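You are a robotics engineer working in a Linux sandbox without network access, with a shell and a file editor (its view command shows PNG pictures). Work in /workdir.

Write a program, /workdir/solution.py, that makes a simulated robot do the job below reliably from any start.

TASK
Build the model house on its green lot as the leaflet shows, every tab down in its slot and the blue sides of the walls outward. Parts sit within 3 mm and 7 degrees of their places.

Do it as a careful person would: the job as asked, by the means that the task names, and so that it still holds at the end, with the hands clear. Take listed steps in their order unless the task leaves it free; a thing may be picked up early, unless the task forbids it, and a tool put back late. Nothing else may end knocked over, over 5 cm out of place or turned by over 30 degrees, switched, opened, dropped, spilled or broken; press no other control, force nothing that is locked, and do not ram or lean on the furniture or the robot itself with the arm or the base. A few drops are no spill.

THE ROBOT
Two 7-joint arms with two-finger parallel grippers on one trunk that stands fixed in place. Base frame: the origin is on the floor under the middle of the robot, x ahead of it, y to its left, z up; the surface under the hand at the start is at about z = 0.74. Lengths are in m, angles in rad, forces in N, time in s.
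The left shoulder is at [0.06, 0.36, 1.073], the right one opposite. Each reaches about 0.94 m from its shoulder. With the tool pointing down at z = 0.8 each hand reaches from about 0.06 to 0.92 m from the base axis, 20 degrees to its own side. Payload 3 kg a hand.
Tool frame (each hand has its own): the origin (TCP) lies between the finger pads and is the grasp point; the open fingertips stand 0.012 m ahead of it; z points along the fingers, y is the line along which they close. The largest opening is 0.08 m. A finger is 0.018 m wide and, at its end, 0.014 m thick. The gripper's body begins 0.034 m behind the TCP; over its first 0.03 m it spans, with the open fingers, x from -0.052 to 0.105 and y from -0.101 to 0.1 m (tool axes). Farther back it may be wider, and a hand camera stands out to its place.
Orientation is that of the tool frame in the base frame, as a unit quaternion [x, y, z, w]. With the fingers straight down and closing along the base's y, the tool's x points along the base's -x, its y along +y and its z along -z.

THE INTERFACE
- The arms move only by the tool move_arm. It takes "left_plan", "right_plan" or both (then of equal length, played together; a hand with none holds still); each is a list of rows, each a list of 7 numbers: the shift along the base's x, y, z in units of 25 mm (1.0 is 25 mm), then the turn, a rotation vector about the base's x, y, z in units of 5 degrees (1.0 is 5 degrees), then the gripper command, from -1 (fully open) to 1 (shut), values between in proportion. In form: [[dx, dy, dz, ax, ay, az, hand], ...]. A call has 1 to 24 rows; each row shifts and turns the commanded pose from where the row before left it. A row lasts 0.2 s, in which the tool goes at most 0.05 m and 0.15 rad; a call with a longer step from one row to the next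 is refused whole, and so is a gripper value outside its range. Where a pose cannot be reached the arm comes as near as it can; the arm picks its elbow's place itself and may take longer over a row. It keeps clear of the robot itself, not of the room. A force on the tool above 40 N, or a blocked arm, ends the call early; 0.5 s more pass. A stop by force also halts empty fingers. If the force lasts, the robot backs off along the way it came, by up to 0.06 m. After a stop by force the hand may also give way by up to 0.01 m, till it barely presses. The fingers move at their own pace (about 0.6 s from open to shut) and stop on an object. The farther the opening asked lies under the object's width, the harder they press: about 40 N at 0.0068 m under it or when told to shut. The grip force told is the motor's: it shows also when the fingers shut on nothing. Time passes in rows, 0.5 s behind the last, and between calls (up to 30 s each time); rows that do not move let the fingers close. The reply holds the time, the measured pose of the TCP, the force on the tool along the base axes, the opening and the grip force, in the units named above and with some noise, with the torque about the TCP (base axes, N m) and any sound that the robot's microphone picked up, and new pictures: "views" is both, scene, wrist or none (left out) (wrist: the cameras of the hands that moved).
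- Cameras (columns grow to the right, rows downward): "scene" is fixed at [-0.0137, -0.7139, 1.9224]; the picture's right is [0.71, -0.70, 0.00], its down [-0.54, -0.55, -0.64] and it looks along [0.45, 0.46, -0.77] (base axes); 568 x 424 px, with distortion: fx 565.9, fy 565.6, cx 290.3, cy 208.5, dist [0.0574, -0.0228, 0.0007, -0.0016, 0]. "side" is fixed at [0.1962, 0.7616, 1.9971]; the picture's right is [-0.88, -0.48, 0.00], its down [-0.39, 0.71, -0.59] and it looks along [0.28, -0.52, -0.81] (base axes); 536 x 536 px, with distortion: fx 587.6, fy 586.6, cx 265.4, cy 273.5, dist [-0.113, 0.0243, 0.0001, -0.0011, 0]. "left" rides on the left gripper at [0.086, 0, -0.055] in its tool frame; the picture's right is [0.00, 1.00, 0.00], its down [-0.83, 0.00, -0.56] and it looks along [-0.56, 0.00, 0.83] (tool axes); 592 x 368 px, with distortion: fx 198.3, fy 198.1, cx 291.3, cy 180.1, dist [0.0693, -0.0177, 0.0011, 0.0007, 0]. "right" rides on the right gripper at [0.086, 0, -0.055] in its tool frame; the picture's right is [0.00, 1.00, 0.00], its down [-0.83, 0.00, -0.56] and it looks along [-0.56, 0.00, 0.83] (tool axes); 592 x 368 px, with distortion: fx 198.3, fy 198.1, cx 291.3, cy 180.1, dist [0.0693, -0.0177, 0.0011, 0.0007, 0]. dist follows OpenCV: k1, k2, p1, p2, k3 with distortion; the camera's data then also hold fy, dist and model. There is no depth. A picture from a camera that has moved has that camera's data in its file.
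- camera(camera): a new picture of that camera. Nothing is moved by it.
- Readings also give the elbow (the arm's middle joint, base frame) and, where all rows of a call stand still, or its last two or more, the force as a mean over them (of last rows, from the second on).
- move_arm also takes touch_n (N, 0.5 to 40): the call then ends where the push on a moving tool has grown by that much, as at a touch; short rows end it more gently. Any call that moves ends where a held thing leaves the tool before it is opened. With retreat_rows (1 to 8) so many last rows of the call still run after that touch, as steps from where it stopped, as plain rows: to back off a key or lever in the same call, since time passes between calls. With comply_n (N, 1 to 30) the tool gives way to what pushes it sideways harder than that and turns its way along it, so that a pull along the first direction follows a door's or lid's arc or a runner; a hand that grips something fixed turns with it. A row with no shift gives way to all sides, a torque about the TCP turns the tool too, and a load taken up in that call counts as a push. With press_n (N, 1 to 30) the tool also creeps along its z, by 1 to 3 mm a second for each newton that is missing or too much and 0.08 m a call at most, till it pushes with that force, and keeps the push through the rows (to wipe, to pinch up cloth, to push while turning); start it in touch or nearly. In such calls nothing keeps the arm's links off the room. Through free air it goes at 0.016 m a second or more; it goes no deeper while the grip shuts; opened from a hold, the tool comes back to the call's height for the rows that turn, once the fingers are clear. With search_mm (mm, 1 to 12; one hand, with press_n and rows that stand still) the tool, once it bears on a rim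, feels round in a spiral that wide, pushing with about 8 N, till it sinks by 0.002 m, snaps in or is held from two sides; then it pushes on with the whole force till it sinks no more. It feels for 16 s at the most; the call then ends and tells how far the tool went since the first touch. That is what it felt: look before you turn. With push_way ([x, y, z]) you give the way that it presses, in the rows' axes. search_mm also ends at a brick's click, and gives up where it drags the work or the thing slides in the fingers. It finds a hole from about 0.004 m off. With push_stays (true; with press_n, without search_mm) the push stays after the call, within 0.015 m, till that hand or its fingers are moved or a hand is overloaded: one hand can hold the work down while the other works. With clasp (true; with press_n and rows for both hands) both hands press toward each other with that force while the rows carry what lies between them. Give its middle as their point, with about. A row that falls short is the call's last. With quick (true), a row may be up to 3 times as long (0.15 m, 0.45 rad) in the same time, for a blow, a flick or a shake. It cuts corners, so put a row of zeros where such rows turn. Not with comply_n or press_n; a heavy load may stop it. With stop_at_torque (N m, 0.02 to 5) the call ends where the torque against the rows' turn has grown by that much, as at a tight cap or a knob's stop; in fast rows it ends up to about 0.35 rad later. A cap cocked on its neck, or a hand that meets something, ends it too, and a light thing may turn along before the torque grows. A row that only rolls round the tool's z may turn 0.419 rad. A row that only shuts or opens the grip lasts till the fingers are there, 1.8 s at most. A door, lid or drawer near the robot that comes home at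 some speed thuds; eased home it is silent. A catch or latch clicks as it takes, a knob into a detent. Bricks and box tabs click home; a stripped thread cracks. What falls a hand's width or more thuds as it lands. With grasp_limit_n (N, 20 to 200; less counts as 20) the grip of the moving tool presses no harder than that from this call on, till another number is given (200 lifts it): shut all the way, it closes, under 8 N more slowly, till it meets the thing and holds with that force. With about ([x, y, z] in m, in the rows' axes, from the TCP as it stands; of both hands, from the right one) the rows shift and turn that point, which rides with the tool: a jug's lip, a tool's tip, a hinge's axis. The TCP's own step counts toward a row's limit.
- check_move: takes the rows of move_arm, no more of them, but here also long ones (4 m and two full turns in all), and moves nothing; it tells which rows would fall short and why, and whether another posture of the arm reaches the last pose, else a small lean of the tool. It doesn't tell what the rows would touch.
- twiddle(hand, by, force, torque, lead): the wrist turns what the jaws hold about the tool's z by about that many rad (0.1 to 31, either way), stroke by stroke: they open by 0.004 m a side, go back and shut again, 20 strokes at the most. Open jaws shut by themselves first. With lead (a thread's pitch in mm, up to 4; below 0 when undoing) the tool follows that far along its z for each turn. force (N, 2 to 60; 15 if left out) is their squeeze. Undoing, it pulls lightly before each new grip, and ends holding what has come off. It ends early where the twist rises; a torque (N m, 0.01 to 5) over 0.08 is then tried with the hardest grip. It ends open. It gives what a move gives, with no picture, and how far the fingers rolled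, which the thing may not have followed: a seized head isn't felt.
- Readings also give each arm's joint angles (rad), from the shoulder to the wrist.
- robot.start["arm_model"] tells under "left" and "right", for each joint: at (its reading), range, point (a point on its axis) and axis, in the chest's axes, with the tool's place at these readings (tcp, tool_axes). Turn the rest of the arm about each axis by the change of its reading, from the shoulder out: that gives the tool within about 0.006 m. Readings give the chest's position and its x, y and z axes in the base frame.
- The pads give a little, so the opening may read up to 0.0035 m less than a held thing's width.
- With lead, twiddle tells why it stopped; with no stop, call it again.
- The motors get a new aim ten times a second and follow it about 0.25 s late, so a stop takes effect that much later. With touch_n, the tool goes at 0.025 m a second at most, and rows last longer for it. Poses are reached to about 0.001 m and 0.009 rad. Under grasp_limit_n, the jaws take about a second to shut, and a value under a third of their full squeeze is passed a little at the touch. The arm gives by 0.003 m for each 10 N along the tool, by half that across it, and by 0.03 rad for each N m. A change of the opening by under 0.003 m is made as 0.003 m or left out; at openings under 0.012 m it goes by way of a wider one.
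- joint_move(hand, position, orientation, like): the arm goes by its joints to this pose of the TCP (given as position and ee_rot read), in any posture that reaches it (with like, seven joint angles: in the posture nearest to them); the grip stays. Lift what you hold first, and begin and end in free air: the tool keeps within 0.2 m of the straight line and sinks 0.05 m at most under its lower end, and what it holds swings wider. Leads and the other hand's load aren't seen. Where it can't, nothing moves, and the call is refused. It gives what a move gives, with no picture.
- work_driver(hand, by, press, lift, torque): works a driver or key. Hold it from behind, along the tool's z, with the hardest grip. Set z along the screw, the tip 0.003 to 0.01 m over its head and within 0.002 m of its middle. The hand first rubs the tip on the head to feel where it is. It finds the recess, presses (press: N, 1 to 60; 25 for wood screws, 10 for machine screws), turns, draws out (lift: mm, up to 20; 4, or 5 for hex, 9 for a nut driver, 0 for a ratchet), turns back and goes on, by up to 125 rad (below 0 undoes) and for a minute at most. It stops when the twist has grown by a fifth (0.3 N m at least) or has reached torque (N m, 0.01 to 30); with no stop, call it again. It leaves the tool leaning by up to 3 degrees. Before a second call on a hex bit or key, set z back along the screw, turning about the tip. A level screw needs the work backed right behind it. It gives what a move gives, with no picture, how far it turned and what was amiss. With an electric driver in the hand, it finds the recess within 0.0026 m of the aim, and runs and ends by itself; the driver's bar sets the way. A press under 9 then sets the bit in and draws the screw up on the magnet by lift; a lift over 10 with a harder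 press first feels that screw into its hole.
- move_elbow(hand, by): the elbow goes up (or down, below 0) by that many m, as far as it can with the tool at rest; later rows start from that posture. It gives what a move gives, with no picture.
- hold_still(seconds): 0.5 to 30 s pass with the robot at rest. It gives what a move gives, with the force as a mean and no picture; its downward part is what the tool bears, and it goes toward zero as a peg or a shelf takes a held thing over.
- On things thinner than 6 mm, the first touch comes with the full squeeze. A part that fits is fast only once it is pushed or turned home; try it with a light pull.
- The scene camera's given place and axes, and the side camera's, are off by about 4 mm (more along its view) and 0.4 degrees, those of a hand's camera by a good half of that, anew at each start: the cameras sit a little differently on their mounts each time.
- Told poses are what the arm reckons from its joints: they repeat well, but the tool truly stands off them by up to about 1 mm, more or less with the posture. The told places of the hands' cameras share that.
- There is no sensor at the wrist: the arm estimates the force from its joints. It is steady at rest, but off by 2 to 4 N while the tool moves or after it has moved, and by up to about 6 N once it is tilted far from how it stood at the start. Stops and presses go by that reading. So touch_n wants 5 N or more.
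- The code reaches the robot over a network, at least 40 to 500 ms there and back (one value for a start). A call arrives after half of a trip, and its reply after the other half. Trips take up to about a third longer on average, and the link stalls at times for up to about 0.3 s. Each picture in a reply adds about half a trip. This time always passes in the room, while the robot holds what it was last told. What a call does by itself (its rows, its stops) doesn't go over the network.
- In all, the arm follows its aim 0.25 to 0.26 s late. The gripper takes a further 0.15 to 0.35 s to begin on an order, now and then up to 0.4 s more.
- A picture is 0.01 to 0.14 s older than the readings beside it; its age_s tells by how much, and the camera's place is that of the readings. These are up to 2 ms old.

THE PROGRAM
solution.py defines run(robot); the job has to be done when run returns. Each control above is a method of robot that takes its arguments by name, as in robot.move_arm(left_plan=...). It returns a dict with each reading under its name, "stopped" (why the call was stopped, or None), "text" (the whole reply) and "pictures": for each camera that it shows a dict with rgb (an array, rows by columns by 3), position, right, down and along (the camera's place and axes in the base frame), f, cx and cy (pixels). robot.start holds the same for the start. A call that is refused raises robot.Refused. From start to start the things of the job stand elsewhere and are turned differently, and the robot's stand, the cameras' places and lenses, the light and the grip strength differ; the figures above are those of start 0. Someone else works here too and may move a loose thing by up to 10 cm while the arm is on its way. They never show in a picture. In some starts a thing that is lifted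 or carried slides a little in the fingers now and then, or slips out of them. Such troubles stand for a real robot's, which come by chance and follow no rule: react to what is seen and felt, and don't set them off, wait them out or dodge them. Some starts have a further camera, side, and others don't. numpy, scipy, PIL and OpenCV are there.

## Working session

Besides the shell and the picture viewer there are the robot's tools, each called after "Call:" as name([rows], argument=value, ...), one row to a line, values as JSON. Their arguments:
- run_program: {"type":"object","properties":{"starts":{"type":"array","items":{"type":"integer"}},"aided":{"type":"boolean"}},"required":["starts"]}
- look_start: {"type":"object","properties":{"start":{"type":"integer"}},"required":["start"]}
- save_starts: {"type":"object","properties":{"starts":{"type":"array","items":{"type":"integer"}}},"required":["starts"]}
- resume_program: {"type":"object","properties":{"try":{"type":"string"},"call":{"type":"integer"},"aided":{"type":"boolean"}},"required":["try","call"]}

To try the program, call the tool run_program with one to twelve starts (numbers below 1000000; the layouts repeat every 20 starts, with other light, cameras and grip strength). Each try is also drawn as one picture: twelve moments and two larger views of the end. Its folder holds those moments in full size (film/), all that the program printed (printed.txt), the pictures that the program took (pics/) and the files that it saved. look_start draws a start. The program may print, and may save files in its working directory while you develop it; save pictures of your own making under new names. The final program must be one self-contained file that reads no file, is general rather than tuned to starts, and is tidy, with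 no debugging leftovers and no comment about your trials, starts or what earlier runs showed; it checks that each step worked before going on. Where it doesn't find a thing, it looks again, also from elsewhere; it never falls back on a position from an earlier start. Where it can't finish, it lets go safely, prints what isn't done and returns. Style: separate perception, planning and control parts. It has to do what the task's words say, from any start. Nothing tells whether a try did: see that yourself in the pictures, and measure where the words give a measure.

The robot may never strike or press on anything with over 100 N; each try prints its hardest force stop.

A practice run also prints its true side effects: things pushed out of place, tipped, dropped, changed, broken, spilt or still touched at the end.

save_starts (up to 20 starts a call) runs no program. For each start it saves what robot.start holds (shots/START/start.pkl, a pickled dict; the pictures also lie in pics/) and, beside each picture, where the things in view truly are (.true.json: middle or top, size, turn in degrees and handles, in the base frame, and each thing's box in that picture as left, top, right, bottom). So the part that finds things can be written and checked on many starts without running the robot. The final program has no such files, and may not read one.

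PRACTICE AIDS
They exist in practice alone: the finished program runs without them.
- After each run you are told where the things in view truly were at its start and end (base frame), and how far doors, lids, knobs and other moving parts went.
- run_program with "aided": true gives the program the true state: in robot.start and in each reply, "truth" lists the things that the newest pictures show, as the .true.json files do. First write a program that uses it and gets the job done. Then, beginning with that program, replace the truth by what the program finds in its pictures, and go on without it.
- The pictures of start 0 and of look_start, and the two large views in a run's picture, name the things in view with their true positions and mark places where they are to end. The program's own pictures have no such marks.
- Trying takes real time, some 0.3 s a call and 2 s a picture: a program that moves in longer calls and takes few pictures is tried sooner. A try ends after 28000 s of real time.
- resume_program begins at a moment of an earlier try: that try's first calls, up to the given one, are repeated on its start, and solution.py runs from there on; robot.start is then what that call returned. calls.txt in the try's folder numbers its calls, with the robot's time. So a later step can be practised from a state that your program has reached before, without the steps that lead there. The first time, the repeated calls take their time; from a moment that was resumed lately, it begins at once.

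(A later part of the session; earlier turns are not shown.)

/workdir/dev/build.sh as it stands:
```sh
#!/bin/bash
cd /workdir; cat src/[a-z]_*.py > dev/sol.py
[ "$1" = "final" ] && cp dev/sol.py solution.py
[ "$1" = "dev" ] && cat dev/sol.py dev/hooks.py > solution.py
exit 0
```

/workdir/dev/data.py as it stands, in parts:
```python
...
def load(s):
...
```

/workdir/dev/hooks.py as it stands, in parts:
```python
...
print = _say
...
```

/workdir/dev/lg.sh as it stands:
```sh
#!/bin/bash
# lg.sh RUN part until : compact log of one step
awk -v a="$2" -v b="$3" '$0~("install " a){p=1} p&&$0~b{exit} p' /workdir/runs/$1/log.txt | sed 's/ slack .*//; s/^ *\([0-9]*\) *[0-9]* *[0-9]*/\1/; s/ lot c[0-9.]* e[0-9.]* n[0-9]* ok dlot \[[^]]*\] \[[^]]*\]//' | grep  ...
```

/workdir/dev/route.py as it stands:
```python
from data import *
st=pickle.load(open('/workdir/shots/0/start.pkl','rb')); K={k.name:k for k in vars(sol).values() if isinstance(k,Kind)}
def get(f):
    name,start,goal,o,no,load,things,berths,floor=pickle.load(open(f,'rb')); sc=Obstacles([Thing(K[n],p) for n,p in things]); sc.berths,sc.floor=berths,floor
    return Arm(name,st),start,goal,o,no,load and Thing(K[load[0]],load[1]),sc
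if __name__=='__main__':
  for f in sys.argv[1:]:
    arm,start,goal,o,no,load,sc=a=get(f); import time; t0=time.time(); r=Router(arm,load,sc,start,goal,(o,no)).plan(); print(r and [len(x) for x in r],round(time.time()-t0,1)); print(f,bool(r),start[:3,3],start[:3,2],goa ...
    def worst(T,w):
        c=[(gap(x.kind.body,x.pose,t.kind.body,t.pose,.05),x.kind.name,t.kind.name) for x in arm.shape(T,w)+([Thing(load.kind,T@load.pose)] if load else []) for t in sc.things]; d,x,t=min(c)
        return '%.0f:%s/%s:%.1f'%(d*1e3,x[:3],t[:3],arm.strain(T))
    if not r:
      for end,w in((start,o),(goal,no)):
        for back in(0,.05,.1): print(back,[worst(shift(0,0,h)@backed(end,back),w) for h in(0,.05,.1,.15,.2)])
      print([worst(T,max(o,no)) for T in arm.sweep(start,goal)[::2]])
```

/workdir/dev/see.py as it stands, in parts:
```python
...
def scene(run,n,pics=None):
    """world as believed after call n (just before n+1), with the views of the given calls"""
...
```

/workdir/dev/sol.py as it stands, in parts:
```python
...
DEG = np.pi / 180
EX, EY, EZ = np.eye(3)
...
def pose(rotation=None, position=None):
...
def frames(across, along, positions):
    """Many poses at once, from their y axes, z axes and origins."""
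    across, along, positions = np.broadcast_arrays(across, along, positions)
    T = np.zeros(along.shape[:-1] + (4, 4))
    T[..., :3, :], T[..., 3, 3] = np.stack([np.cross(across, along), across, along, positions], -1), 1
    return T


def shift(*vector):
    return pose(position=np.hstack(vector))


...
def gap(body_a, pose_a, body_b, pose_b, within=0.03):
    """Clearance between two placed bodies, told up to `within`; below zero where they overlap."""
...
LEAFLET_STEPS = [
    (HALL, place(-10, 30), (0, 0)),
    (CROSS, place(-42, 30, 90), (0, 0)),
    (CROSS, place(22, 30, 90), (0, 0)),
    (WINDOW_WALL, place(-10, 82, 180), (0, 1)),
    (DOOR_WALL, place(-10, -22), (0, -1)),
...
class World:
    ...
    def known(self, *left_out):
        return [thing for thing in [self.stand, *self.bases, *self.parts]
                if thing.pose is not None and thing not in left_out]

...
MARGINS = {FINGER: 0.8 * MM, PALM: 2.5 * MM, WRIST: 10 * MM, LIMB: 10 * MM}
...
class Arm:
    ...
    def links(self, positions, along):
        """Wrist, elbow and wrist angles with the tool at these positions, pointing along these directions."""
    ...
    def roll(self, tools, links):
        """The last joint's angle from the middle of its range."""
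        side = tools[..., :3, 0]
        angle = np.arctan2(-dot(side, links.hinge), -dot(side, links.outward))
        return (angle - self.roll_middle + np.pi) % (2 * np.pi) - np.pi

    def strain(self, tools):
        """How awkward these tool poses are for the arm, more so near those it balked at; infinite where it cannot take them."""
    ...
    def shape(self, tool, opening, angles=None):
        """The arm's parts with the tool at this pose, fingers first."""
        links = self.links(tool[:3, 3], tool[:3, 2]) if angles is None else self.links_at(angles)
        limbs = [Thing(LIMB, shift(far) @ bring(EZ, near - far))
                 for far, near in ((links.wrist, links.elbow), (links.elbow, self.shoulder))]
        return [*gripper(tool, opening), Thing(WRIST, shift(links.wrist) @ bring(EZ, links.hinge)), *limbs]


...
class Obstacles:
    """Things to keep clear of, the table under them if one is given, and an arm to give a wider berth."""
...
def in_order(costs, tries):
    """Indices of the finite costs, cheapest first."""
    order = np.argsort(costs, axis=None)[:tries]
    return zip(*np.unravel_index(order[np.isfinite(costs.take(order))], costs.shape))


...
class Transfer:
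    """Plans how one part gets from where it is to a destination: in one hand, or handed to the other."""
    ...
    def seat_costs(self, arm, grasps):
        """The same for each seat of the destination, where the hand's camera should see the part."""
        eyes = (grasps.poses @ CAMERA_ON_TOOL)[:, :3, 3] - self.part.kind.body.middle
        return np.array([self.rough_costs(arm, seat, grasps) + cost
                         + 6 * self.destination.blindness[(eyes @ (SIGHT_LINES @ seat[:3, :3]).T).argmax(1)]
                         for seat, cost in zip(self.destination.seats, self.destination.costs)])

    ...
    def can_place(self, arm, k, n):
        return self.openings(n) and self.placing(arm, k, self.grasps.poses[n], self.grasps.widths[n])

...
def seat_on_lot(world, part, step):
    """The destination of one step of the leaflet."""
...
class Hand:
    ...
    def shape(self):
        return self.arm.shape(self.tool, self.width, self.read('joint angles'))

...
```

```bash
cd /workdir/dev; cat t30.py t31.py fake.py; cat hooks.py | head -120; ls /tmp/*.states
```

```text
"""can dropped parts be recovered? part lying in each rest at random spots; house built up to that step"""
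from data import *
import time
st=pickle.load(open('/workdir/shots/0/start.pkl','rb')); arms=[Arm(h,st) for h in('left','right')]
def world(lay,k):
    P,T=pickle.load(open(f'/workdir/dev/world{lay}.pkl','rb')); w=World(); vars(w.table).update(T)
    for t,p in zip([w.stand,*w.bases,*w.parts],P): t.pose=p
    for p,s in list(zip(w.parts,LEAFLET_STEPS))[:k]: p.pose=w.lot.pose@s[1]
    return w
if __name__=='__main__':
  for k in map(int,sys.argv[1:]):
    rng=np.random.default_rng(k); out=[]
    for n,rest in enumerate(LEAFLET_STEPS[k][0].rests):
      if wobble(LEAFLET_STEPS[k][0],rest)>1: continue
      for lay in rng.integers(12,size=2):
        w=world(lay,k); p=w.parts[k]; T=turn(EZ,rng.uniform(0,7))@rest; T[:3,3]=[.42,rng.uniform(-.4,.4),w.table.height-lowest(p.kind,T)]; p.pose=T; t0=time.time()
        t=Transfer(w,arms,p,seat_on_lot(w,p,LEAFLET_STEPS[k]),[]); r='D' if t.direct() else 'H' if t.by_handover() else None
        if not r:
            s=staging_ground(t); r='S' if s and Transfer(w,arms,p,s,[]).pick() else 'NONE(%d)'%sum(bool(t.can_pick(arms[0],n)) for n, in in_order(t.rough_costs(arms[0],T,t.grasps),100))
        out.append('%d:%s/%.0f'%(n,r,time.time()-t0))
    print(k,p.kind.name,[(-r[2,:3]).round(1).tolist() for r in p.kind.rests],' '.join(out),flush=True)
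from t30 import *
from collections import Counter
C=Counter()
def count(name):
    f=getattr(Transfer,name)
    def g(*a):
        t0=time.time(); r=f(*a); C[name+('+' if r else '-')]+=1; C[name+'_t']+=time.time()-t0; return r
    setattr(Transfer,name,g)
for n in('meeting','handover','can_pick','placing','openings'): count(n)
def case(k,n,seed):
    rng=np.random.default_rng(seed); w=world(rng.integers(12),k); p=w.parts[k]
    while True:
        T=turn(EZ,rng.uniform(0,7))@p.kind.rests[n]; T[:3,3]=[rng.uniform(.38,.7),rng.uniform(-.5,.5),w.table.height-lowest(p.kind,T)]; p.pose=T
        if Obstacles(w.known(p)).room([p],.05)>=.04: return w,p
if __name__=='__main__':
  for a in sys.argv[1:]:
    k,n,*seeds=map(int,a.split(':'))
    for seed in seeds:
        w,p=case(k,n,seed); C.clear(); t0=time.time(); t=Transfer(w,arms,p,seat_on_lot(w,p,LEAFLET_STEPS[k]),[]); d=t.direct(); h=d or t.by_handover(); r=h or t.by_handover(True)
        print(p.kind.name,n,seed,p.middle[:2].round(2),'D' if d else 'H' if h else 'R' if r else 'NONE',r and round(r.cost,1),'%.0fs'%(time.time()-t0),' '.join('%s%.0f'%(a[:4]+a[-1],b) for a,b in sorted(C.items())),flush=True)
"""fake.py layout[:droprate[:seed]] ... : kinematic stand-in for logic tests"""
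import os,sys,pickle,types,time,copy
os.environ['OMP_NUM_THREADS']=os.environ['OPENBLAS_NUM_THREADS']='1'
m=types.ModuleType('m'); exec(compile(open('/workdir/dev/sol.py').read()+open('/workdir/dev/hooks.py').read(),'sol','exec'),m.__dict__)
globals().update({k:v for k,v in vars(m).items() if k[0]!='_' and k not in('print','run')})
Hand.shape=property(lambda h:h.arm.shape(h.tool,h.width)); Hand.slouch=0; Hand.unwind=lambda h:None
class Fake:
    class Refused(Exception): pass
    def __init__(s,lay,rate,seed):
        P,T=pickle.load(open(f'/workdir/dev/world{lay}.pkl','rb')); s.w=w=World(); vars(w.table).update(T); s.rate=rate; s.rng=np.random.default_rng(seed); s.drops=0
        for t,p in zip([w.stand,*w.bases,*w.parts],P): t.pose=p
        st=pickle.load(open('/workdir/shots/0/start.pkl','rb')); s.t=0; s.H=('left','right'); s.arm={h:Arm(h,st) for h in s.H}; s.warned=set()
        s.tool={h:pose(Rotation.from_quat(st[h+'_ee_rot']).as_matrix(),st[h+'_position']) for h in s.H}; s.width={h:.08 for h in s.H}; s.held={}
        s.start=dict(st,**s.read())
    def read(s,stopped=None):
        r=dict(stopped=stopped,t=s.t,text='')
        for h in s.H: r.update({h+'_position':s.tool[h][:3,3].round(4).tolist(),h+'_ee_rot':Rotation.from_matrix(s.tool[h][:3,:3]).as_quat().round(3).tolist(),h+'_gripper_width':s.width[h],h+'_force':[0,0,0]})
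        return r
    def warn(s,*a):
        if a[:3] not in s.warned: s.warned.add(a[:3]); m._log('FAKE',*a)
    def fall(s,p,spread):
        w=s.w; k=p.kind
        for _ in range(50):
            T=turn(EZ,s.rng.uniform(0,7))@k.rests[s.rng.integers(1,len(k.rests))]; T[:3,3]=p.middle+s.rng.normal(size=3)*spread-apply(T,k.body.middle)
            T=Relief(w.known(p),w.table).rest(k,T[None])[0]; low=lowest(k,T)-w.table.height
            if low<1e-3 or abs(low-LOT_HEIGHT)<1e-3 and (np.abs(apply(inverse(w.lot.pose)@T,k.body.middle))[:2]<(.14,.1)).all(): break
        p.pose=T; m._log('FAKE fell',k.name,p.middle.round(3)*1e3)
    def grip(s,h,o):
        if h in s.held:
            if o>s.width[h]:
                p=s.held.pop(h)[0]; s.width[h]=o
                if any(q is p for q,_ in s.held.values()): return
                seats=[nearest_twin(p.kind,s.w.lot.pose@at,p.pose) for k,at,_ in LEAFLET_STEPS if k is p.kind]; seat=min(seats,key=lambda T:distance_between(T,p.pose))
                if distance_between(seat,p.pose)<.007: m._log('FAKE seated',m._six(difference(p.pose,seat))); p.pose=seat
                elif lowest(p.kind,p.pose)-s.w.table.height>.004: s.warn('let go high',p.kind.name,s.t); s.fall(p,.02)
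                else: p.pose=rested_pose(p,s.w.table)
            return
        if o<s.width[h]-.002:
            for p in s.w.parts:
                q=apply(inverse(s.tool[h])@p.pose,np.vstack([p.kind.skin.point,p.kind.body.wire])); q=q[(abs(q[:,0])<.009)&(abs(q[:,2]-.002)<.01)&(abs(q[:,1])<s.width[h]/2)]
                if len(q)>2 and np.ptp(q[:,1])>o:
                    p.pose=s.tool[h]@shift(0,-(q[:,1].max()+q[:,1].min())/2,0)@inverse(s.tool[h])@p.pose; s.held[h]=p,inverse(s.tool[h])@p.pose; s.width[h]=np.ptp(q[:,1]); return
        s.width[h]=o
    def move_arm(s,touch_n=None,press_n=None,**k):
        plans={h:k[h+'_plan'] for h in s.H if h+'_plan' in k}; s.t+=.6
        for n in range(len(next(iter(plans.values())))):
            s.t+=.2
            for h,rows in plans.items():
                r=np.array(rows[n]); step=np.r_[r[:3]*.025,r[3:6]*5*DEG]; assert np.linalg.norm(step[:3])<=.05 and np.linalg.norm(step[3:])<=.15 and len(rows)<=24,step
                T=nudge(s.tool[h],step+(n==0)*step.any()*np.r_[s.rng.normal(size=3)*2e-4,0,0,0]); s.grip(h,(1-r[6])*.04); p=None
                if h in s.held:
                    p,g=s.held[h]; q=inverse(s.w.lot.pose)@T@g
                    if touch_n and step[2]<0 and q[2,2]>.9 and q[2,3]<0 and abs(q[0,3])<.15 and abs(q[1,3])<.1: return s.read('as much as was asked')
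                    p.pose=T@g
                    if not touch_n and s.drops<3 and s.rng.random()<s.rate*np.linalg.norm(step[:3])/.4:
                        s.drops+=1; del s.held[h]; s.width[h]=0; s.fall(p,.06); return s.read('(%s hand): the held thing left the tool'%h)
                if touch_n and not p and s.width[h]<.002 and abs(step[2])<1e-3:
                    for q in s.w.parts:
                        if any(gap(f.kind.body,f.pose,q.kind.body,q.pose,.002)<0 for f in fingers(T,0)): q.pose=shift(step[:2],0)@q.pose
                s.tool[h]=T; o=s.H[h=='left']; shape=s.arm[h].shape(T,s.width[h])
                if not np.isfinite(s.arm[h].strain(T)): s.warn('strain',h,round(s.t,-1))
                for a in shape+([p] if p and not touch_n and step.any() else []):
                    for b in s.w.known(p)+s.arm[o].shape(s.tool[o],s.width[o]):
                        if np.linalg.norm(a.middle-b.middle)<a.kind.body.radius+b.kind.body.radius and (d:=gap(a.kind.body,a.pose,b.kind.body,b.pose,.002))<-.0015: s.warn('hit',a.kind.name,b.kind.name,m._mm(d))
        return s.read()
    def camera(s,camera):
        h=camera; cam=s.tool[h]@CAMERA_ON_TOOL; v=View.__new__(View); v.told=cam; v.eye=Eye(); v.slack=np.eye(4); v.table=s.w.table
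        v.focal,v.centre,v.size=396.,np.array([582.1,359.7]),np.array([1184,736]); o=s.H[h=='left']
        c=v.bare_table().draw(s.w.known()+fingers(s.tool[h],s.width[h])+s.arm[o].shape(s.tool[o],s.width[o]),cam)
        gy,gx=np.gradient(c.nearness); X,Y=np.meshgrid(np.arange(1184)-582.1,np.arange(736)-359.7); N=unit(np.dstack([gx*396,gy*396,c.nearness-gx*X-gy*Y]))@cam[:3,:3].T
        tones=PAINT_TONES.copy(); tones[0]=(.5,.45,.4); rgb=(tones[c.paint]*150*(.72-N@(.1,.15,.28))[...,None]-8).astype(np.float32)
        rgb=cv2.GaussianBlur(cv2.resize(rgb,(592,368),interpolation=cv2.INTER_AREA),(0,0),.6); s.t+=.3
        rgb=np.clip(rgb+s.rng.normal(size=rgb.shape)*1.5,0,255).astype(np.uint8)
        truth=[dict(name=t.kind.name,centre=t.middle) for t in s.w.known()]
        return dict(stopped=None,truth=truth,pictures={h:dict(rgb=rgb,position=cam[:3,3],right=cam[:3,0],down=cam[:3,1],along=cam[:3,2],f=198.,cx=291.3,cy=180.1)})
for a in sys.argv[1:]:
    lay,rate,seed=(a.split(':')+['0','0'])[:3]; m._S.n=0; f=Fake(lay,float(rate),int(seed)); print('==',a); m.run(f,open(f'/tmp/fake{a.replace(":","_")}.txt','w'))
    print('truly unseated',[p.kind.name for p in f.w.parts if min(distance_between(f.w.lot.pose@at,p.pose) for k,at,_ in LEAFLET_STEPS if k is p.kind)>.001])


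# ---- development hooks ----
import os as _os, time as _time, pickle as _pickle, traceback as _tb, functools as _ft
np.set_printoptions(precision=1, suppress=True, linewidth=200)
_S = SimpleNamespace(log=None, depth=0, n=0, t=0.0, builder=None, truth=None, rec=None, npic=0)
def _log(*a):
    if _S.log: print('%4d %5.0f %4.0f %s%s' % (_S.n, _S.t, _time.process_time(), ' ' * _S.depth, ' '.join(map(str, a))), file=_S.log, flush=True)
def _mm(v): return np.round(np.asarray(v) * 1e3, 1)
def _six(d): return '%s %s' % (_mm(d[:3]), np.round(d[3:] / DEG, 1))
def _name(a):
    if isinstance(a, Thing): return a.kind.name
    if isinstance(a, Hand): return a.name
    if isinstance(a, float): return '%.3f' % a
    if isinstance(a, Exception): return repr(a)
    return ''
def _wrap(owner, name, after=None, before=None):
    f = getattr(owner, name) if not isinstance(owner, dict) else owner[name]
    @_ft.wraps(f)
    def g(*a, **k):
        pre = before(*a, **k) if before else None
        if not after: _log(name, *filter(None, map(_name, a)))
        _S.depth += 1
        try: r = f(*a, **k)
        finally: _S.depth -= 1
        if after:
            m = after(r, pre, *a, **k)
            if m: _log(name, m)
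        return r
    if isinstance(owner, dict): owner[name] = g
    else: setattr(owner, name, g)
_TN = {'hall wall': 'notched hall wall', 'gable': 'gable wall', 'lot': 'model lot'}
def _err(th):
    if not _S.truth or th.pose is None: return ''
    key = th.kind.name.split()[0]
    c = [t for t in _S.truth if key in t['name']]
    if not c: return ''
    t = min(c, key=lambda t: np.linalg.norm(th.middle - t['centre']))
    return 'ERR%s' % _mm(th.middle - t['centre'])
def _fit(f): return 'c%.1f e%.2f n%.0f %s' % (f.colour, f.edges, f.covered, 'ok' if f.good else 'BAD')
def _off(part):
    b = _S.builder
    if part not in b.steps or b.world.lot.pose is None: return ''
    s = nearest_twin(part.kind, b.seat(part), part.pose); d = difference(inverse(s) @ part.pose, np.eye(4))
    return 'seat ' + _six(d) if np.linalg.norm(d[:3]) < .1 else ''
def _tilt(T): return 'tilt%.0f' % (np.arccos(np.clip(-T[2, 2], -1, 1)) / DEG)
for _n in ('install', 'recover', 'press', 'set_aside', 'pick_up', 'hand_over', 'put_down', 'insert', 'withdraw', 'mend', 'lower'):
    if hasattr(Builder, _n): _wrap(Builder, _n)
for _n in ('survey', 'hunt', 'locate', 'sweep_table'): _wrap(Scout, _n)
_wrap(globals(), 'search', lambda r, p, kind, views, *a, **k: '%s v%d %s' % (kind.name, len(views), r and '%s at %s z%s %s' % (_fit(r[1]), _mm(r[0].middle).round(), np.round(r[0].pose[:3, 2] * 100), _err(r[0]))))
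_wrap(World, 'absent', lambda r, p, *a: r and str([t.kind.name for t in r]))
_wrap(World, 'calibrate', lambda r, p, w, views: ' | '.join(_six(difference(h.eye.mount, np.eye(4))) for h in _S.builder.rig.hands) + ' table %.1f %s' % (w.table.height * 1e3, _err(w.lot)))
_J = []
_wrap(globals(), 'judge', lambda r, p, *a: _J.__setitem__(slice(None), [r]))
_wrap(World, 'confirm', lambda r, p, w, part, *a: '%s %s %s %s' % (r, _fit(_J[0]), _six(difference(part.pose, p)), _err(part)), lambda w, part, *a: part.pose)
_wrap(World, 'fit_in_hand', lambda r, p, w, part, tool, *a, **k: '%s in tool %s %s' % (_fit(r), _six(difference(inverse(tool) @ part.pose, inverse(tool) @ p)), _err(part)), lambda w, part, *a, **k: part.pose)
_wrap(World, 'fit_with_lot', lambda r, p, w, part, f, views: 'part %s lot %s dlot %s %s slack %s' % (_fit(r[0]), _fit(r[1]), _six(difference(w.lot.pose, p)), _off(part), [_six(difference(v.slack, np.eye(4))) for v in views[1:]]), lambda w, *a: w.lot.pose)
_wrap(Transfer, 'pick', lambda r, p, t: r and '%s %s g%s o%.0f' % (r.arm.name, _tilt(t.part.pose @ r.grasp), _mm(r.grasp[:3, 3]), r.opening * 1e3) or 'NONE')
_wrap(Transfer, 'place', lambda r, p, t, arm, g, w: r and '%s %s k%d c%.1f' % (arm.name, _tilt(r.seat @ g), r.index, r.cost) or 'NONE')
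def _force(h): return np.array(h.rig.reading[h.name + '_force'])
_wrap(Hand, 'feel', lambda r, p, h, *st, **k: '%s %s left %s F%s w%.1f' % (h.name, 'TOUCH' if r else '-', _six(difference(h.tool, st[-1][0])), _force(h), h.width * 1e3))
_wrap(Hand, 'grope', lambda r, p, h, *a: '%s F%s %s' % (_six(difference(h.tool, p)), _force(h), h.rig.reading['stopped']), lambda h, *a: h.tool)
_wrap(Hand, 'take', lambda r, p, h, *a: 'w%.1f F%s' % (h.width * 1e3, _force(h)))
def _noroute(r, p, R):
    if r: return
    _S.noroute = getattr(_S, 'noroute', 0) + 1
    if _S.noroute < 4 and 'null' not in _S.log.name:
        _pickle.dump((R.arm.name, *R.ends, *R.openings, R.load and (R.load.kind.name, R.load.pose), [(t.kind.name, t.pose) for t in R.scene.things], R.scene.berths, R.scene.floor), open(_S.log.name + '.route%d' % _S.noroute, 'wb'))
    return R.arm.name + ' NONE'
_wrap(Router, 'plan', _noroute)
_wrap(Router, 'winding', lambda r, p, R, tries: tries and '%s %s' % (R.arm.name, r and len(sum(r, []))))
_wrap(Transfer, 'shove', lambda r, p, t: r and '%s %s tips %.0f' % (r.arm.name, _mm(r.stroke), r.tool[2, 3] * 1e3 - 12) or 'NONE')
_wrap(Scout, 'post_observer', lambda r, p, s, w, pts, *a: r and 'd(tool) %s' % _mm((pts.mean(0) - (r[0].tool @ CAMERA_ON_TOOL)[:3, 3]) @ w.tool[:3, :3]).round() or 'NONE')
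_wrap(Hand, 'raise_elbow', lambda r, p, h: p > .07 and '%s %.2f->%.2f' % (h.name, p, h.slouch), lambda h: h.slouch)
_wrap(Hand, 'unwind', lambda r, p, h: p[0] != _S.n and '%s %.2f->%.2f %s' % (h.name, p[1], h.slouch, h.read('joint angles')), lambda h: (_S.n, h.slouch))
_wrap(Builder, 'inspect', lambda r, p, b: str([t.kind.name for t in r]))
_wrap(Table, 'find_edges', lambda r, p, t, v: '%s %s' % (_mm(t.low), _mm(t.high)))
_wrap(Builder, '__init__', lambda r, p, b, *a: setattr(_S, 'builder', b))
class _Robot:
    def __init__(s, robot):
        s.robot, s.start, s.Refused = robot, robot.start, robot.Refused
        s.keep('start', {}, robot.start)
    def keep(s, name, k, r):
        if r.get('truth'):
            _S.truth = r['truth']
        if _S.rec:
            q = dict(r); q.pop('text', None) if r.get('truth') else None
            q['pictures'] = {n: dict(p, rgb=cv2.imencode('.png', p['rgb'], [cv2.IMWRITE_PNG_COMPRESSION, 1])[1]) for n, p in (r.get('pictures') or {}).items() if name != 'start'}
            _pickle.dump((name, k, q), _S.rec); _S.rec.flush()
    def __getattr__(s, name):
        def call(**k):
            r = getattr(s.robot, name)(**k); _S.n += 1; _S.t = r.get('t', _S.t)
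            s.keep(name, k, r)
            if r.get('stopped') and 'as much as was asked' not in r['stopped']: _log('STOPPED', r['stopped'][:150])
            for line in r.get('text', '').split('\n'):
                if 'sound' in line.lower() or 'heard' in line.lower(): _log('SOUND', line[:100])
            return r
        return call
_run, _print = run, print
def _say(*a, **k):
    if 'file' not in k: _log('SAY', *a)
    _print(*a, **k)
print = _say
def run(robot, replay=None):
    _S.log = replay or open('log.txt', 'w'); _S.rec = None if replay else open('rec.pkl', 'wb')
    try: _run(_Robot(robot))
    except Exception: _log(_tb.format_exc()); _print(_tb.format_exc()[-600:])
    _print('calls', _S.n, 'sim', round(_S.t), 'cpu', round(_time.process_time()))
/tmp/011_start0.states
/tmp/011_start15.states
/tmp/011_start3.states
/tmp/011_start6.states
/tmp/012_start0.states
/tmp/012_start11.states
/tmp/012_start13.states
/tmp/012_start15.states
/tmp/012_start2.states
/tmp/012_start5.states
/tmp/012_start8.states
/tmp/014_start16.states
/tmp/014_start17.states
/tmp/014_start18.states
/tmp/014_start32.states
```

```bash
cd /workdir/dev; ./build.sh; python route.py ../runs/014_start17/log.txt.route1 2>&1 | cut -c1-400; ./lg.sh 014_start16 cypress "install sign" | head -40
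```

```text
None 1.2
../runs/014_start17/log.txt.route1 False [0.53 0.15 0.86] [-0.8  -0.57 -0.16] [ 0.82 -0.02  0.86] [ 0.25 -0.03 -0.97] 0.0204 0.0204 <sol.Thing object at 0x7fe92535d5b0>
0 ['39:han/rac:0.3', '50:cyp/che:0.3', '50:cyp/che:0.3', '50:cyp/che:0.4', '50:cyp/che:0.4']
0.05 ['45:han/rac:0.3', '50:cyp/che:0.3', '50:cyp/che:0.3', '50:cyp/che:0.4', '50:cyp/che:0.4']
0.1 ['45:han/rac:0.5', '50:cyp/che:0.4', '50:cyp/che:0.4', '50:cyp/che:0.5', '50:cyp/che:0.5']
0 ['14:fin/cyp:1.1', '19:cyp/roo:1.1', '26:cyp/roo:inf', '50:cyp/che:inf', '50:cyp/che:inf']
0.05 ['6:cyp/roo:0.6', '18:cyp/roo:0.6', '50:cyp/che:0.9', '50:cyp/che:inf', '50:cyp/che:inf']
0.1 ['17:cyp/roo:0.4', '50:cyp/che:0.5', '50:cyp/che:0.8', '50:cyp/che:inf', '50:cyp/che:inf']
['37:cyp/che:0.3', '11:cyp/che:0.3', '-0:cyp/che:0.3', '-2:cyp/roo:0.2', '-3:cyp/doo:0.2', '-8:cyp/doo:0.2', '-8:cyp/doo:0.1', '-5:cyp/doo:0.1', '-3:cyp/cro:0.1', '-11:cyp/cro:0.1', '-1:cyp/roo:0.1', '-1:cyp/roo:0.2', '-11:cyp/roo:0.2', '-9:cyp/roo:0.4', '14:fin/cyp:1.1']
391 install cypress
399   search cypress v2 c2.6 e0.83 n3838 ok at [ 654. -540.  753.] z[69. 73.  0.] ERR[0.9 0.2 0.3]
399  pick NONE
399  shove NONE
399 SAY setback: there was no room to take the cypress
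399 install cypress
403   search cypress v2 c2.6 e0.78 n3790 ok at [ 654. -540.  753.] z[69. 73.  0.] ERR[ 1.1 -0.1  0.3]
403  pick NONE
403  shove NONE
403 SAY setback: there was no room to take the cypress
403 install cypress
407   search cypress v2 c2.7 e0.83 n3792 ok at [ 654. -540.  753.] z[69. 73.  0.] ERR[0.9 0.3 0.3]
407  pick NONE
407  shove NONE
407 SAY setback: there was no room to take the cypress
407 install cypress
411   search cypress v2 c2.6 e0.77 n3810 ok at [ 654. -540.  753.] z[69. 72.  0.] ERR[1.  0.1 0.3]
411  pick NONE
411  shove NONE
411 SAY setback: there was no room to take the cypress
411 install cypress
415   search cypress v2 c2.7 e0.85 n3800 ok at [ 654. -540.  753.] z[69. 73.  0.] ERR[1.1 0.2 0.3]
415  pick NONE
415  shove NONE
415 SAY setback: there was no room to take the cypress
415 install cypress
419   search cypress v2 c2.6 e0.79 n3782 ok at [ 654. -540.  753.] z[69. 73. -0.] ERR[1.1 0.2 0.3]
419  pick NONE
419  shove NONE
419 SAY setback: there was no room to take the cypress
419 install cypress
423   search cypress v2 c2.7 e0.84 n3802 ok at [ 654. -540.  753.] z[69. 73.  0.] ERR[0.8 0.2 0.3]
423  pick NONE
423  shove NONE
423 SAY setback: there was no room to take the cypress
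423 install cypress
427   search cypress v2 c2.6 e0.80 n3786 ok at [ 654. -540.  753.] z[69. 73.  0.] ERR[1.2 0.  0.3]
427  pick NONE
427  shove NONE
427 SAY setback: there was no room to take the cypress
```

```bash
cd /workdir/dev; grep -n "install\|SAY\|pick \|place " ../runs/014_start16/log.txt | sed -n 30,62p | cut -c1-160; cat > t50.py <<'E'
from see import *
import time
w,_=scene('014_start16',399); arms=w.arms; p=w.parts[11]
print(p.kind.name,p.pose.round(3),w.lot.pose.round(3))
d=seat_on_lot(w,p,LEAFLET_STEPS[11]); t=Transfer(w,arms,p,d,[]); print(d.seats[0][:3,3],[a.shoulder for a in arms])
for arm in arms:
    sc=t.seat_costs(arm,t.grasps); print(arm.name,'finite',np.isfinite(sc).sum(),'grasps',np.isfinite(sc.min(0)).sum(),'of',len(t.grasps.poses))
    k0=0; ok=[]
    for i,(k,n) in enumerate(in_order(sc+t.grasps.costs,6000)):
        if k==0 and t.can_place(arm,k,n): ok.append((i,k,n))
    print(len(ok),ok[:10])
    for i,k,n in ok[:10]:
        g=t.grasps.poses[n]; T=d.seats[k]@g; print(i,(g[:3,3]*1e3).round(),T[:3,2].round(2),T[:3,0].round(2),sc[k,n].round(2),t.can_place(arm,k,n).cost)
E
python t50.py
```

```text
214: 287   643   49 install chimney
217: 292   657   50  pick right tilt0 g[ 0.  0. 96.] o40
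224: 299   673   50  place right tilt0 k0 c0.1
248: 323   723   57 install roof
253: 329   743   59  pick right tilt0 g[ 0.  0. 97.] o30
260: 336   760   59  place right tilt0 k0 c0.2
271: 350   789   61 install cherry tree
274: 356   803   62  pick right tilt0 g[ 0.  0. 38.] o58
278: 359   811   62 SAY setback: the cherry tree is not seen where it was
280: 359   811   62 install cherry tree
286: 367   826   64  pick right tilt25 g[ 4.   4.  43.7] o58
293: 374   841   64  place right tilt45 k18 c1.7
305: 391   880   68 install cypress
308: 399   901   77  pick NONE
310: 399   901   78 SAY setback: there was no room to take the cypress
312: 399   901   78 install cypress
315: 403   917   87  pick NONE
317: 403   917   88 SAY setback: there was no room to take the cypress
319: 403   917   88 install cypress
322: 407   933   97  pick NONE
324: 407   933   97 SAY setback: there was no room to take the cypress
326: 407   933   97 install cypress
329: 411   949  107  pick NONE
331: 411   949  107 SAY setback: there was no room to take the cypress
333: 411   949  107 install cypress
336: 415   966  116  pick NONE
338: 415   966  116 SAY setback: there was no room to take the cypress
340: 415   966  116 install cypress
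343: 419   981  124  pick NONE
345: 419   981  125 SAY setback: there was no room to take the cypress
347: 419   981  125 install cypress
350: 423   996  133  pick NONE
352: 423   996  134 SAY setback: there was no room to take the cypress
cypress [[-0.69  0.23  0.69  0.63]
 [ 0.65 -0.22  0.73 -0.57]
 [ 0.32  0.95  0.    0.75]
 [ 0.    0.    0.    1.  ]] [[-1.    0.02  0.    0.71]
 [-0.02 -1.    0.    0.06]
 [ 0.    0.    1.    0.76]
 [ 0.    0.    0.    1.  ]]
[ 0.84 -0.01  0.76] [array([0.06, 0.36, 1.07]), array([ 0.06, -0.36,  1.07])]
left finite 168 grasps 72 of 8112
0 []
right finite 192 grasps 120 of 8112
0 []
```

```bash
cd /workdir/dev; ls ../shots | tr '\n' ' '; ls ../shots/0 ../shots/0/pics; cat > t51.py <<'E'
import json,glob,pickle,numpy as np
for n in range(20):
    T={}
    for f in glob.glob(f'/workdir/shots/{n}/pics/*.true.json'):
        j=json.load(open(f))
        for t in (j if isinstance(j,list) else j['things']): T[t['name']]=t
    if n==0: print([ (k,) for k in T]); print(T['model lot'])
    st=pickle.load(open(f'/workdir/shots/{n}/start.pkl','rb'))
    print(n,np.round(st['chest position'],3),[(k[:12],np.round(T[k]['centre'],3).tolist(),T[k].get('yaw_deg',T[k].get('turn'))) for k in T if 'lot' in k or 'rack' in k or 'strip' in k or 'sign' in k])
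E
python t51.py
```

```text
0 1 10 11 12 13 14 15 16 17 18 19 2 3 4 5 6 7 8 9 ../shots/0:
pics
start.pkl

../shots/0/pics:
000_left.json
000_left.png
000_left.true.json
000_right.json
000_right.png
000_right.true.json
000_scene.json
000_scene.png
000_scene.true.json
000_side.json
000_side.png
000_side.true.json
[('model lot',), ('notched hall wall',), ('cross wall',), ('window wall',), ('door wall',), ('gable wall',), ('picket fence',), ('model chimney',), ('model porch',), ('model cypress',), ('model cherry tree',), ('model yard sign',), ('model roof',)]
{'name': 'model lot', 'centre': [0.566, 0.073, 0.751], 'size': [0.304, 0.214, 0.022], 'yaw': 12.0, 'tilt': 0, 'foot_top_z': [0.74, 0.761], 'box': [-15, -9, 236, 188]}
0 [-0.    -0.     1.073] [('model lot', [0.566, 0.073, 0.751], None), ('model yard s', [0.711, -0.412, 0.768], None)]
1 [ 0.    -0.     1.073] [('model lot', [0.676, 0.004, 0.751], None), ('model yard s', [0.49, -0.453, 0.768], None)]
2 [-0.    -0.     1.073] [('model lot', [0.674, 0.11, 0.751], None), ('model yard s', [0.725, -0.385, 0.768], None)]
3 [-0.     0.     1.073] [('model lot', [0.558, 0.047, 0.751], None), ('model yard s', [0.789, -0.14, 0.768], None)]
4 [ 0.    -0.     1.073] [('model lot', [0.622, 0.037, 0.751], None), ('model yard s', [0.402, -0.372, 0.768], None)]
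5 [-0.     0.     1.073] [('model lot', [0.683, 0.022, 0.751], None), ('model yard s', [0.662, -0.5, 0.768], None)]
6 [-0.    -0.     1.073] [('model lot', [0.69, -0.1, 0.751], None), ('model yard s', [0.654, -0.45, 0.768], None)]
7 [-0.     0.     1.073] [('model lot', [0.624, 0.122, 0.751], None), ('model yard s', [0.515, -0.203, 0.768], None)]
8 [-0.    -0.     1.073] [('model lot', [0.692, -0.042, 0.751], None), ('model yard s', [0.529, -0.363, 0.768], None)]
9 [-0.     0.     1.073] [('model lot', [0.656, -0.012, 0.751], None), ('model yard s', [0.514, -0.527, 0.768], None)]
10 [0.    0.    1.073] [('model lot', [0.598, -0.028, 0.751], None), ('model yard s', [0.446, -0.427, 0.768], None)]
11 [ 0.    -0.     1.073] [('model lot', [0.696, 0.084, 0.751], None), ('model yard s', [0.474, -0.071, 0.768], None)]
12 [0.    0.    1.073] [('model lot', [0.713, 0.002, 0.751], None), ('model yard s', [0.563, -0.554, 0.768], None)]
13 [-0.     0.     1.073] [('model lot', [0.568, 0.058, 0.751], None), ('model yard s', [0.637, -0.148, 0.768], None)]
14 [-0.    -0.     1.073] [('model lot', [0.696, 0.054, 0.751], None), ('model yard s', [0.563, -0.412, 0.768], None)]
15 [ 0.    -0.     1.073] [('model lot', [0.589, -0.037, 0.751], None), ('model yard s', [0.645, -0.575, 0.745], None)]
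16 [-0.     0.     1.073] [('model lot', [0.713, 0.061, 0.751], None), ('model yard s', [0.755, -0.313, 0.768], None)]
17 [-0.     0.     1.073] [('model lot', [0.679, 0.013, 0.751], None), ('model yard s', [0.781, -0.408, 0.768], None)]
18 [0.    0.    1.073] [('model lot', [0.646, -0.003, 0.751], None), ('model yard s', [0.869, -0.091, 0.768], None)]
19 [-0.    -0.     1.073] [('model lot', [0.623, -0.078, 0.751], None), ('model yard s', [0.56, -0.463, 0.768], None)]
```

```bash
cd /workdir/dev; cat > t51.py <<'E'
import json,glob,pickle,numpy as np
for n in range(20):
    T={}
    for f in glob.glob(f'/workdir/shots/{n}/pics/*.true.json'):
        j=json.load(open(f))
        for t in (j if isinstance(j,list) else j['things']): T[t['name']]=t
    print(n,[(k.split()[-1],np.round(T[k]['centre'][:2],2).tolist(),T[k].get('yaw'),T[k].get('tilt')) for k in ('model lot','model yard sign','model roof','model cypress','model cherry tree','notched hall wall') if k in T])
E
python t51.py; cat data.py | head -40
```

```text
0 [('lot', [0.57, 0.07], 12.0, 0), ('sign', [0.71, -0.41], 180.0, 0), ('roof', [0.73, -0.22], 6.0, 0), ('cypress', [0.65, -0.49], 153.0, 90), ('tree', [0.41, -0.14], -26.0, 0), ('wall', [0.74, 0.3], 21.0, 0)]
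1 [('lot', [0.68, 0.0], -81.0, 0), ('sign', [0.49, -0.45], -26.0, 0), ('roof', [0.76, -0.3], -106.0, 0), ('cypress', [0.65, -0.28], 121.0, 90), ('tree', [0.47, -0.26], -151.0, 0), ('wall', [0.61, 0.22], -6.0, 0)]
2 [('lot', [0.67, 0.11], 162.0, 0), ('sign', [0.72, -0.38], 56.0, 0), ('roof', [0.78, -0.22], -86.0, 0), ('cypress', [0.55, -0.31], -112.0, 98), ('tree', [0.52, -0.18], 148.0, 0), ('wall', [0.69, 0.35], -8.0, 0)]
3 [('lot', [0.56, 0.05], 152.0, 0), ('sign', [0.79, -0.14], 111.0, 0), ('roof', [0.84, -0.31], 88.0, 0), ('cypress', [0.58, -0.28], -100.0, 90), ('tree', [0.55, -0.16], 122.0, 0), ('wall', [0.72, 0.28], 18.0, 0)]
4 [('lot', [0.62, 0.04], -176.0, 0), ('sign', [0.4, -0.37], 39.0, 0), ('roof', [0.78, -0.3], 76.0, 0), ('cypress', [0.48, -0.25], 75.0, 90), ('tree', [0.4, -0.49], 61.0, 0), ('wall', [0.55, 0.27], 8.0, 0)]
5 [('lot', [0.68, 0.02], 169.0, 0), ('sign', [0.66, -0.5], 58.0, 0), ('roof', [0.85, -0.28], -161.0, 0), ('cypress', [0.6, -0.28], -12.0, 90), ('tree', [0.82, -0.46], 72.0, 0), ('wall', [0.77, 0.28], 3.0, 0)]
6 [('lot', [0.69, -0.1], -90.0, 0), ('sign', [0.65, -0.45], 90.0, 0), ('roof', [0.78, -0.43], -110.0, 0), ('cypress', [0.55, -0.32], 0.0, 90), ('tree', [0.51, -0.61], -94.0, 0), ('wall', [0.64, 0.11], -11.0, 0)]
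7 [('lot', [0.62, 0.12], -177.0, 0), ('sign', [0.52, -0.2], -157.0, 0), ('roof', [0.76, -0.22], -112.0, 0), ('cypress', [0.68, -0.06], 157.0, 90), ('tree', [0.65, -0.49], 55.0, 0), ('wall', [0.6, 0.32], -18.0, 0)]
8 [('lot', [0.69, -0.04], -93.0, 0), ('sign', [0.53, -0.36], 83.0, 0), ('roof', [0.82, -0.34], -85.0, 0), ('cypress', [0.54, -0.1], -128.0, 90), ('tree', [0.54, -0.51], 174.0, 0), ('wall', [0.69, 0.18], 8.0, 0)]
9 [('lot', [0.66, -0.01], 176.0, 0), ('sign', [0.51, -0.53], -83.0, 0), ('roof', [0.86, -0.42], 169.0, 0), ('cypress', [0.63, -0.23], -27.0, 90), ('tree', [0.76, -0.22], 17.0, 0), ('wall', [0.83, 0.19], 11.0, 0)]
10 [('lot', [0.6, -0.03], 1.0, 0), ('sign', [0.45, -0.43], -179.0, 0), ('roof', [0.87, -0.37], -118.0, 0), ('cypress', [0.5, -0.31], -97.0, 102), ('tree', [0.43, -0.22], 57.0, 0), ('wall', [0.68, 0.18], 20.0, 0)]
11 [('lot', [0.7, 0.08], 10.0, 0), ('sign', [0.47, -0.07], -18.0, 0), ('roof', [0.82, -0.28], -63.0, 0), ('cypress', [0.66, -0.49], -6.0, 90), ('tree', [0.66, -0.37], -90.0, 0), ('wall', [0.68, 0.26], 9.0, 0)]
12 [('lot', [0.71, 0.0], -87.0, 0), ('sign', [0.56, -0.55], -51.0, 0), ('roof', [0.88, -0.35], -104.0, 0), ('cypress', [0.67, -0.55], -17.0, 90), ('tree', [0.46, -0.27], 132.0, 0), ('wall', [0.68, 0.24], 29.0, 0)]
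13 [('lot', [0.57, 0.06], 178.0, 0), ('sign', [0.64, -0.15], -18.0, 0), ('roof', [0.78, -0.38], 23.0, 0), ('cypress', [0.57, -0.5], 152.0, 90), ('tree', [0.44, -0.35], 73.0, 0), ('wall', [0.68, 0.3], 2.0, 0)]
14 [('lot', [0.7, 0.05], -97.0, 0), ('sign', [0.56, -0.41], 116.0, 0), ('roof', [0.88, -0.28], -172.0, 0), ('cypress', [0.63, -0.35], 29.0, 90), ('tree', [0.82, -0.41], 168.0, 0), ('wall', [0.75, 0.28], 2.0, 0)]
15 [('lot', [0.59, -0.04], -17.0, 0), ('sign', [0.64, -0.57], 100.0, 95), ('roof', [0.81, -0.45], 157.0, 0), ('cypress', [0.53, -0.48], -172.0, 90), ('tree', [0.38, -0.31], -162.0, 0), ('wall', [0.69, 0.19], 0.0, 0)]
16 [('lot', [0.71, 0.06], -179.0, 0), ('sign', [0.76, -0.31], 65.0, 0), ('roof', [0.77, -0.14], -178.0, 0), ('cypress', [0.65, -0.54], 136.0, 90), ('tree', [0.57, -0.55], -70.0, 0), ('wall', [0.62, 0.24], 21.0, 0)]
17 [('lot', [0.68, 0.01], 174.0, 0), ('sign', [0.78, -0.41], -58.0, 0), ('roof', [0.85, -0.26], -78.0, 0), ('cypress', [0.57, -0.36], 115.0, 90), ('tree', [0.7, -0.58], 158.0, 0), ('wall', [0.77, 0.23], -6.0, 0)]
18 [('lot', [0.65, -0.0], -89.0, 0), ('sign', [0.87, -0.09], 163.0, 0), ('roof', [0.84, -0.34], -121.0, 0), ('cypress', [0.43, -0.48], -4.0, 90), ('tree', [0.42, -0.41], 133.0, 0), ('wall', [0.62, 0.22], -11.0, 0)]
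19 [('lot', [0.62, -0.08], -166.0, 0), ('sign', [0.56, -0.46], -77.0, 0), ('roof', [0.89, -0.48], -105.0, 0), ('cypress', [0.61, -0.56], -72.0, 102), ('tree', [0.75, -0.5], 179.0, 0), ('wall', [0.68, 0.14], 7.0, 0)]
import pickle,sys,time
sys.path.insert(0,'/workdir/dev')
from sol import *
import sol
np.set_printoptions(precision=2,suppress=True,linewidth=170)
KINDS=[LOT,HALL,CROSS,CROSS,WINDOW_WALL,DOOR_WALL,GABLE,GABLE,FENCE,CHIMNEY,PORCH,CYPRESS,CYPRESS,CHERRY,SIGN,ROOF]
def tool_of(rd,h): return pose(Rotation.from_quat(rd[h+'_ee_rot']).as_matrix(),rd[h+'_position'])
def load(s):
    TT,AM,L=pickle.load(open(f'/workdir/runs/007_start{s}/log.pkl','rb'))
    eyes={h:Eye() for h in('left','right')}; V=[]; table=Table()
    for tag,h,rd,p in L:
        p=dict(p); p['rgb']=cv2.imdecode(p['rgb'],1); o='left' if h=='right' else 'right'
        parts=fingers(tool_of(rd,h),rd[h+'_gripper_width'])+fingers(tool_of(rd,o),.08)+[Thing(PALM,tool_of(rd,o))]
        v=View(eyes[h],p,parts,[],table); v.tag=tag; v.hand=h; V.append(v)
    table.find_edges(V[:8]); things=[]
    for k,t in zip(KINDS,TT):
        R=turn(EZ,t['yaw']*DEG); T=shift(t['centre'])@R@shift(-k.body.middle); th=Thing(k,T); th.truth=t; things.append(th)
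    return eyes,V,things
def overlay(v,things,scale=1,box=None):
    v.expect([]); c=v.backdrop.copy().draw([t for t in things if t.pose is not None],v.camera)
    im=cv2.resize(v.rgb[:,:,::-1],None,fx=scale,fy=scale,interpolation=cv2.INTER_CUBIC)
    for t in things:
        if t.pose is None: continue
        e=match_edges(v,t,c,2)
        if e is None: continue
        px=v.pixels(apply(inverse(v.camera),e.point))
        for p,m,s in zip(px,e.miss,e.sure):
            q=((p+.5)*scale-.5).round().astype(int)
            if 0<=q[0]<im.shape[1] and 0<=q[1]<im.shape[0]: im[q[1],q[0]]=(0,255,255) if abs(m)<1 and s>.5 else (0,0,255)
    if box is not None:
        c=(v.pixels(apply(inverse(v.camera),box[0]))*scale); im=cv2.getRectSubPix(im,box[1],tuple(np.round(c)+(np.array(box[1])%2==0)*.5))
    return im[::-1,::-1].copy()
def sheet(ims,cols,name='/workdir/v/a.png'):
    ims=list(ims)
    while len(ims)%cols: ims.append(ims[0]*0)
    cv2.imwrite(name,np.vstack([np.hstack(ims[i:i+cols]) for i in range(0,len(ims),cols)]))
def rectify(v,T,xr,yr,res,grid=10,ax=(0,1),off=0):
    a=np.arange(xr[0],xr[1],res); b=np.arange(yr[1],yr[0],-res); A,B=np.meshgrid(a,b); X=np.full(A.shape+(3,),off*MM); X[...,ax[0]]=A*MM; X[...,ax[1]]=B*MM
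    p=v.pixels(apply(inverse(v.camera)@T,X)).astype(np.float32); im=cv2.remap(v.rgb,p,None,cv2.INTER_CUBIC)[:,:,::-1].copy()
    if grid:
```

```bash
cd /workdir/dev; cat > t52.py <<'E'
from see import *
import time
w,_=scene('014_start16',399); arms=w.arms; p=w.parts[11]
st=pickle.load(open('/workdir/shots/16/start.pkl','rb')); print(np.array(st['arm_model']['right']['range']).round(2))
seat=w.lot.pose@LEAFLET_STEPS[11][1]; sc=Obstacles(w.known(p),w.table)
def worst(arm,T,o):
    c=[(gap(x.kind.body,x.pose,t.kind.body,t.pose,.02)-MARGINS[x.kind],x.kind.name,t.kind.name) for x in arm.shape(T,o) for t in sc.things if np.linalg.norm(x.middle-t.middle)<x.kind.body.radius+t.kind.body.radius+.02]; return min(c)
for arm in arms:
  R=[]
  for az in range(0,360,5):
    for tilt in range(0,66,5):
      along=np.array([np.sin(tilt*DEG)*np.cos(az*DEG),np.sin(tilt*DEG)*np.sin(az*DEG),-np.cos(tilt*DEG)]); y=np.array([-np.sin(az*DEG),np.cos(az*DEG),0])
      for s in(1,-1):
        T=frames(s*y,along,seat[:3,3]+.062*EZ-.0108*along)
        if np.isfinite(arm.strain(T)):
            l=arm.links(T[:3,3],T[:3,2]); R.append((worst(arm,T,.034),az,tilt,s,float(arm.strain(T)),float(l.spare),float(arm.roll(T,l)/arm.roll_limit),float(arm.strain(shift(0,0,.03)@T))))
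  R.sort(reverse=True); print(arm.name,len(R))
  for r in R[:14]: print('%.1f %s/%s'%(r[0][0]*1e3,*r[0][1:]),r[1:4],np.round(r[4:],3))
E
python t52.py
```

```text
[[-2.86  2.86]
 [-1.73  1.73]
 [-2.86  2.86]
 [ 0.1   3.04]
 [-2.86  2.86]
 [-0.58  3.12]
 [-3.65  2.08]]
left 292
2.8 finger/roof (350, 20, -1) [ 1.1   0.01 -0.7   0.96]
1.9 finger/roof (345, 20, -1) [ 1.06  0.01 -0.74  0.93]
1.4 hand/roof (345, 25, -1) [ 0.66  0.02 -0.72  0.57]
0.6 hand/roof (340, 25, -1) [ 0.69  0.02 -0.77  0.61]
0.4 finger/roof (340, 20, -1) [ 1.07  0.01 -0.78  0.94]
0.3 hand/roof (350, 25, -1) [ 0.66  0.02 -0.68  0.57]
-0.8 finger/roof (335, 20, -1) [ 1.13  0.01 -0.82  1.01]
-1.0 finger/roof (335, 25, -1) [ 0.77  0.02 -0.82  0.69]
-1.6 finger/roof (355, 25, -1) [ 0.7   0.02 -0.64  0.6 ]
-1.9 finger/roof (350, 30, -1) [ 0.59  0.03 -0.65  0.52]
-2.2 finger/roof (330, 20, -1) [ 1.27  0.01 -0.86  1.14]
-2.3 finger/roof (330, 25, -1) [ 0.94  0.02 -0.87  0.85]
-2.4 finger/roof (325, 20, -1) [ 1.52  0.01 -0.9   1.38]
-2.5 finger/roof (305, 25, 1) [0.81 0.01 0.01 0.68]
right 320
1.4 hand/roof (345, 25, -1) [0.97 0.01 0.49 0.84]
0.8 finger/roof (355, 20, -1) [1.13 0.01 0.59 0.98]
0.3 hand/roof (350, 25, -1) [0.8  0.01 0.52 0.69]
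-1.6 finger/roof (355, 25, -1) [0.69 0.02 0.56 0.59]
-1.7 finger/roof (0, 20, 1) [ 0.94  0.01 -0.47  0.82]
-1.7 finger/roof (0, 20, -1) [0.98 0.01 0.63 0.86]
-1.9 finger/roof (350, 30, -1) [0.63 0.02 0.48 0.55]
-2.2 hand/roof (355, 20, 1) [ 1.1   0.01 -0.51  0.96]
-3.2 hand/roof (20, 40, -1) [1.42 0.05 0.7  1.28]
-3.2 finger/roof (0, 25, -1) [0.61 0.02 0.6  0.53]
-3.3 finger/roof (355, 30, -1) [0.58 0.03 0.52 0.5 ]
-3.3 finger/roof (5, 20, 1) [ 0.83  0.01 -0.43  0.71]
-3.3 finger/roof (5, 20, -1) [0.89 0.01 0.66 0.78]
-3.4 finger/roof (20, 20, 1) [ 0.66  0.01 -0.31  0.57]
```

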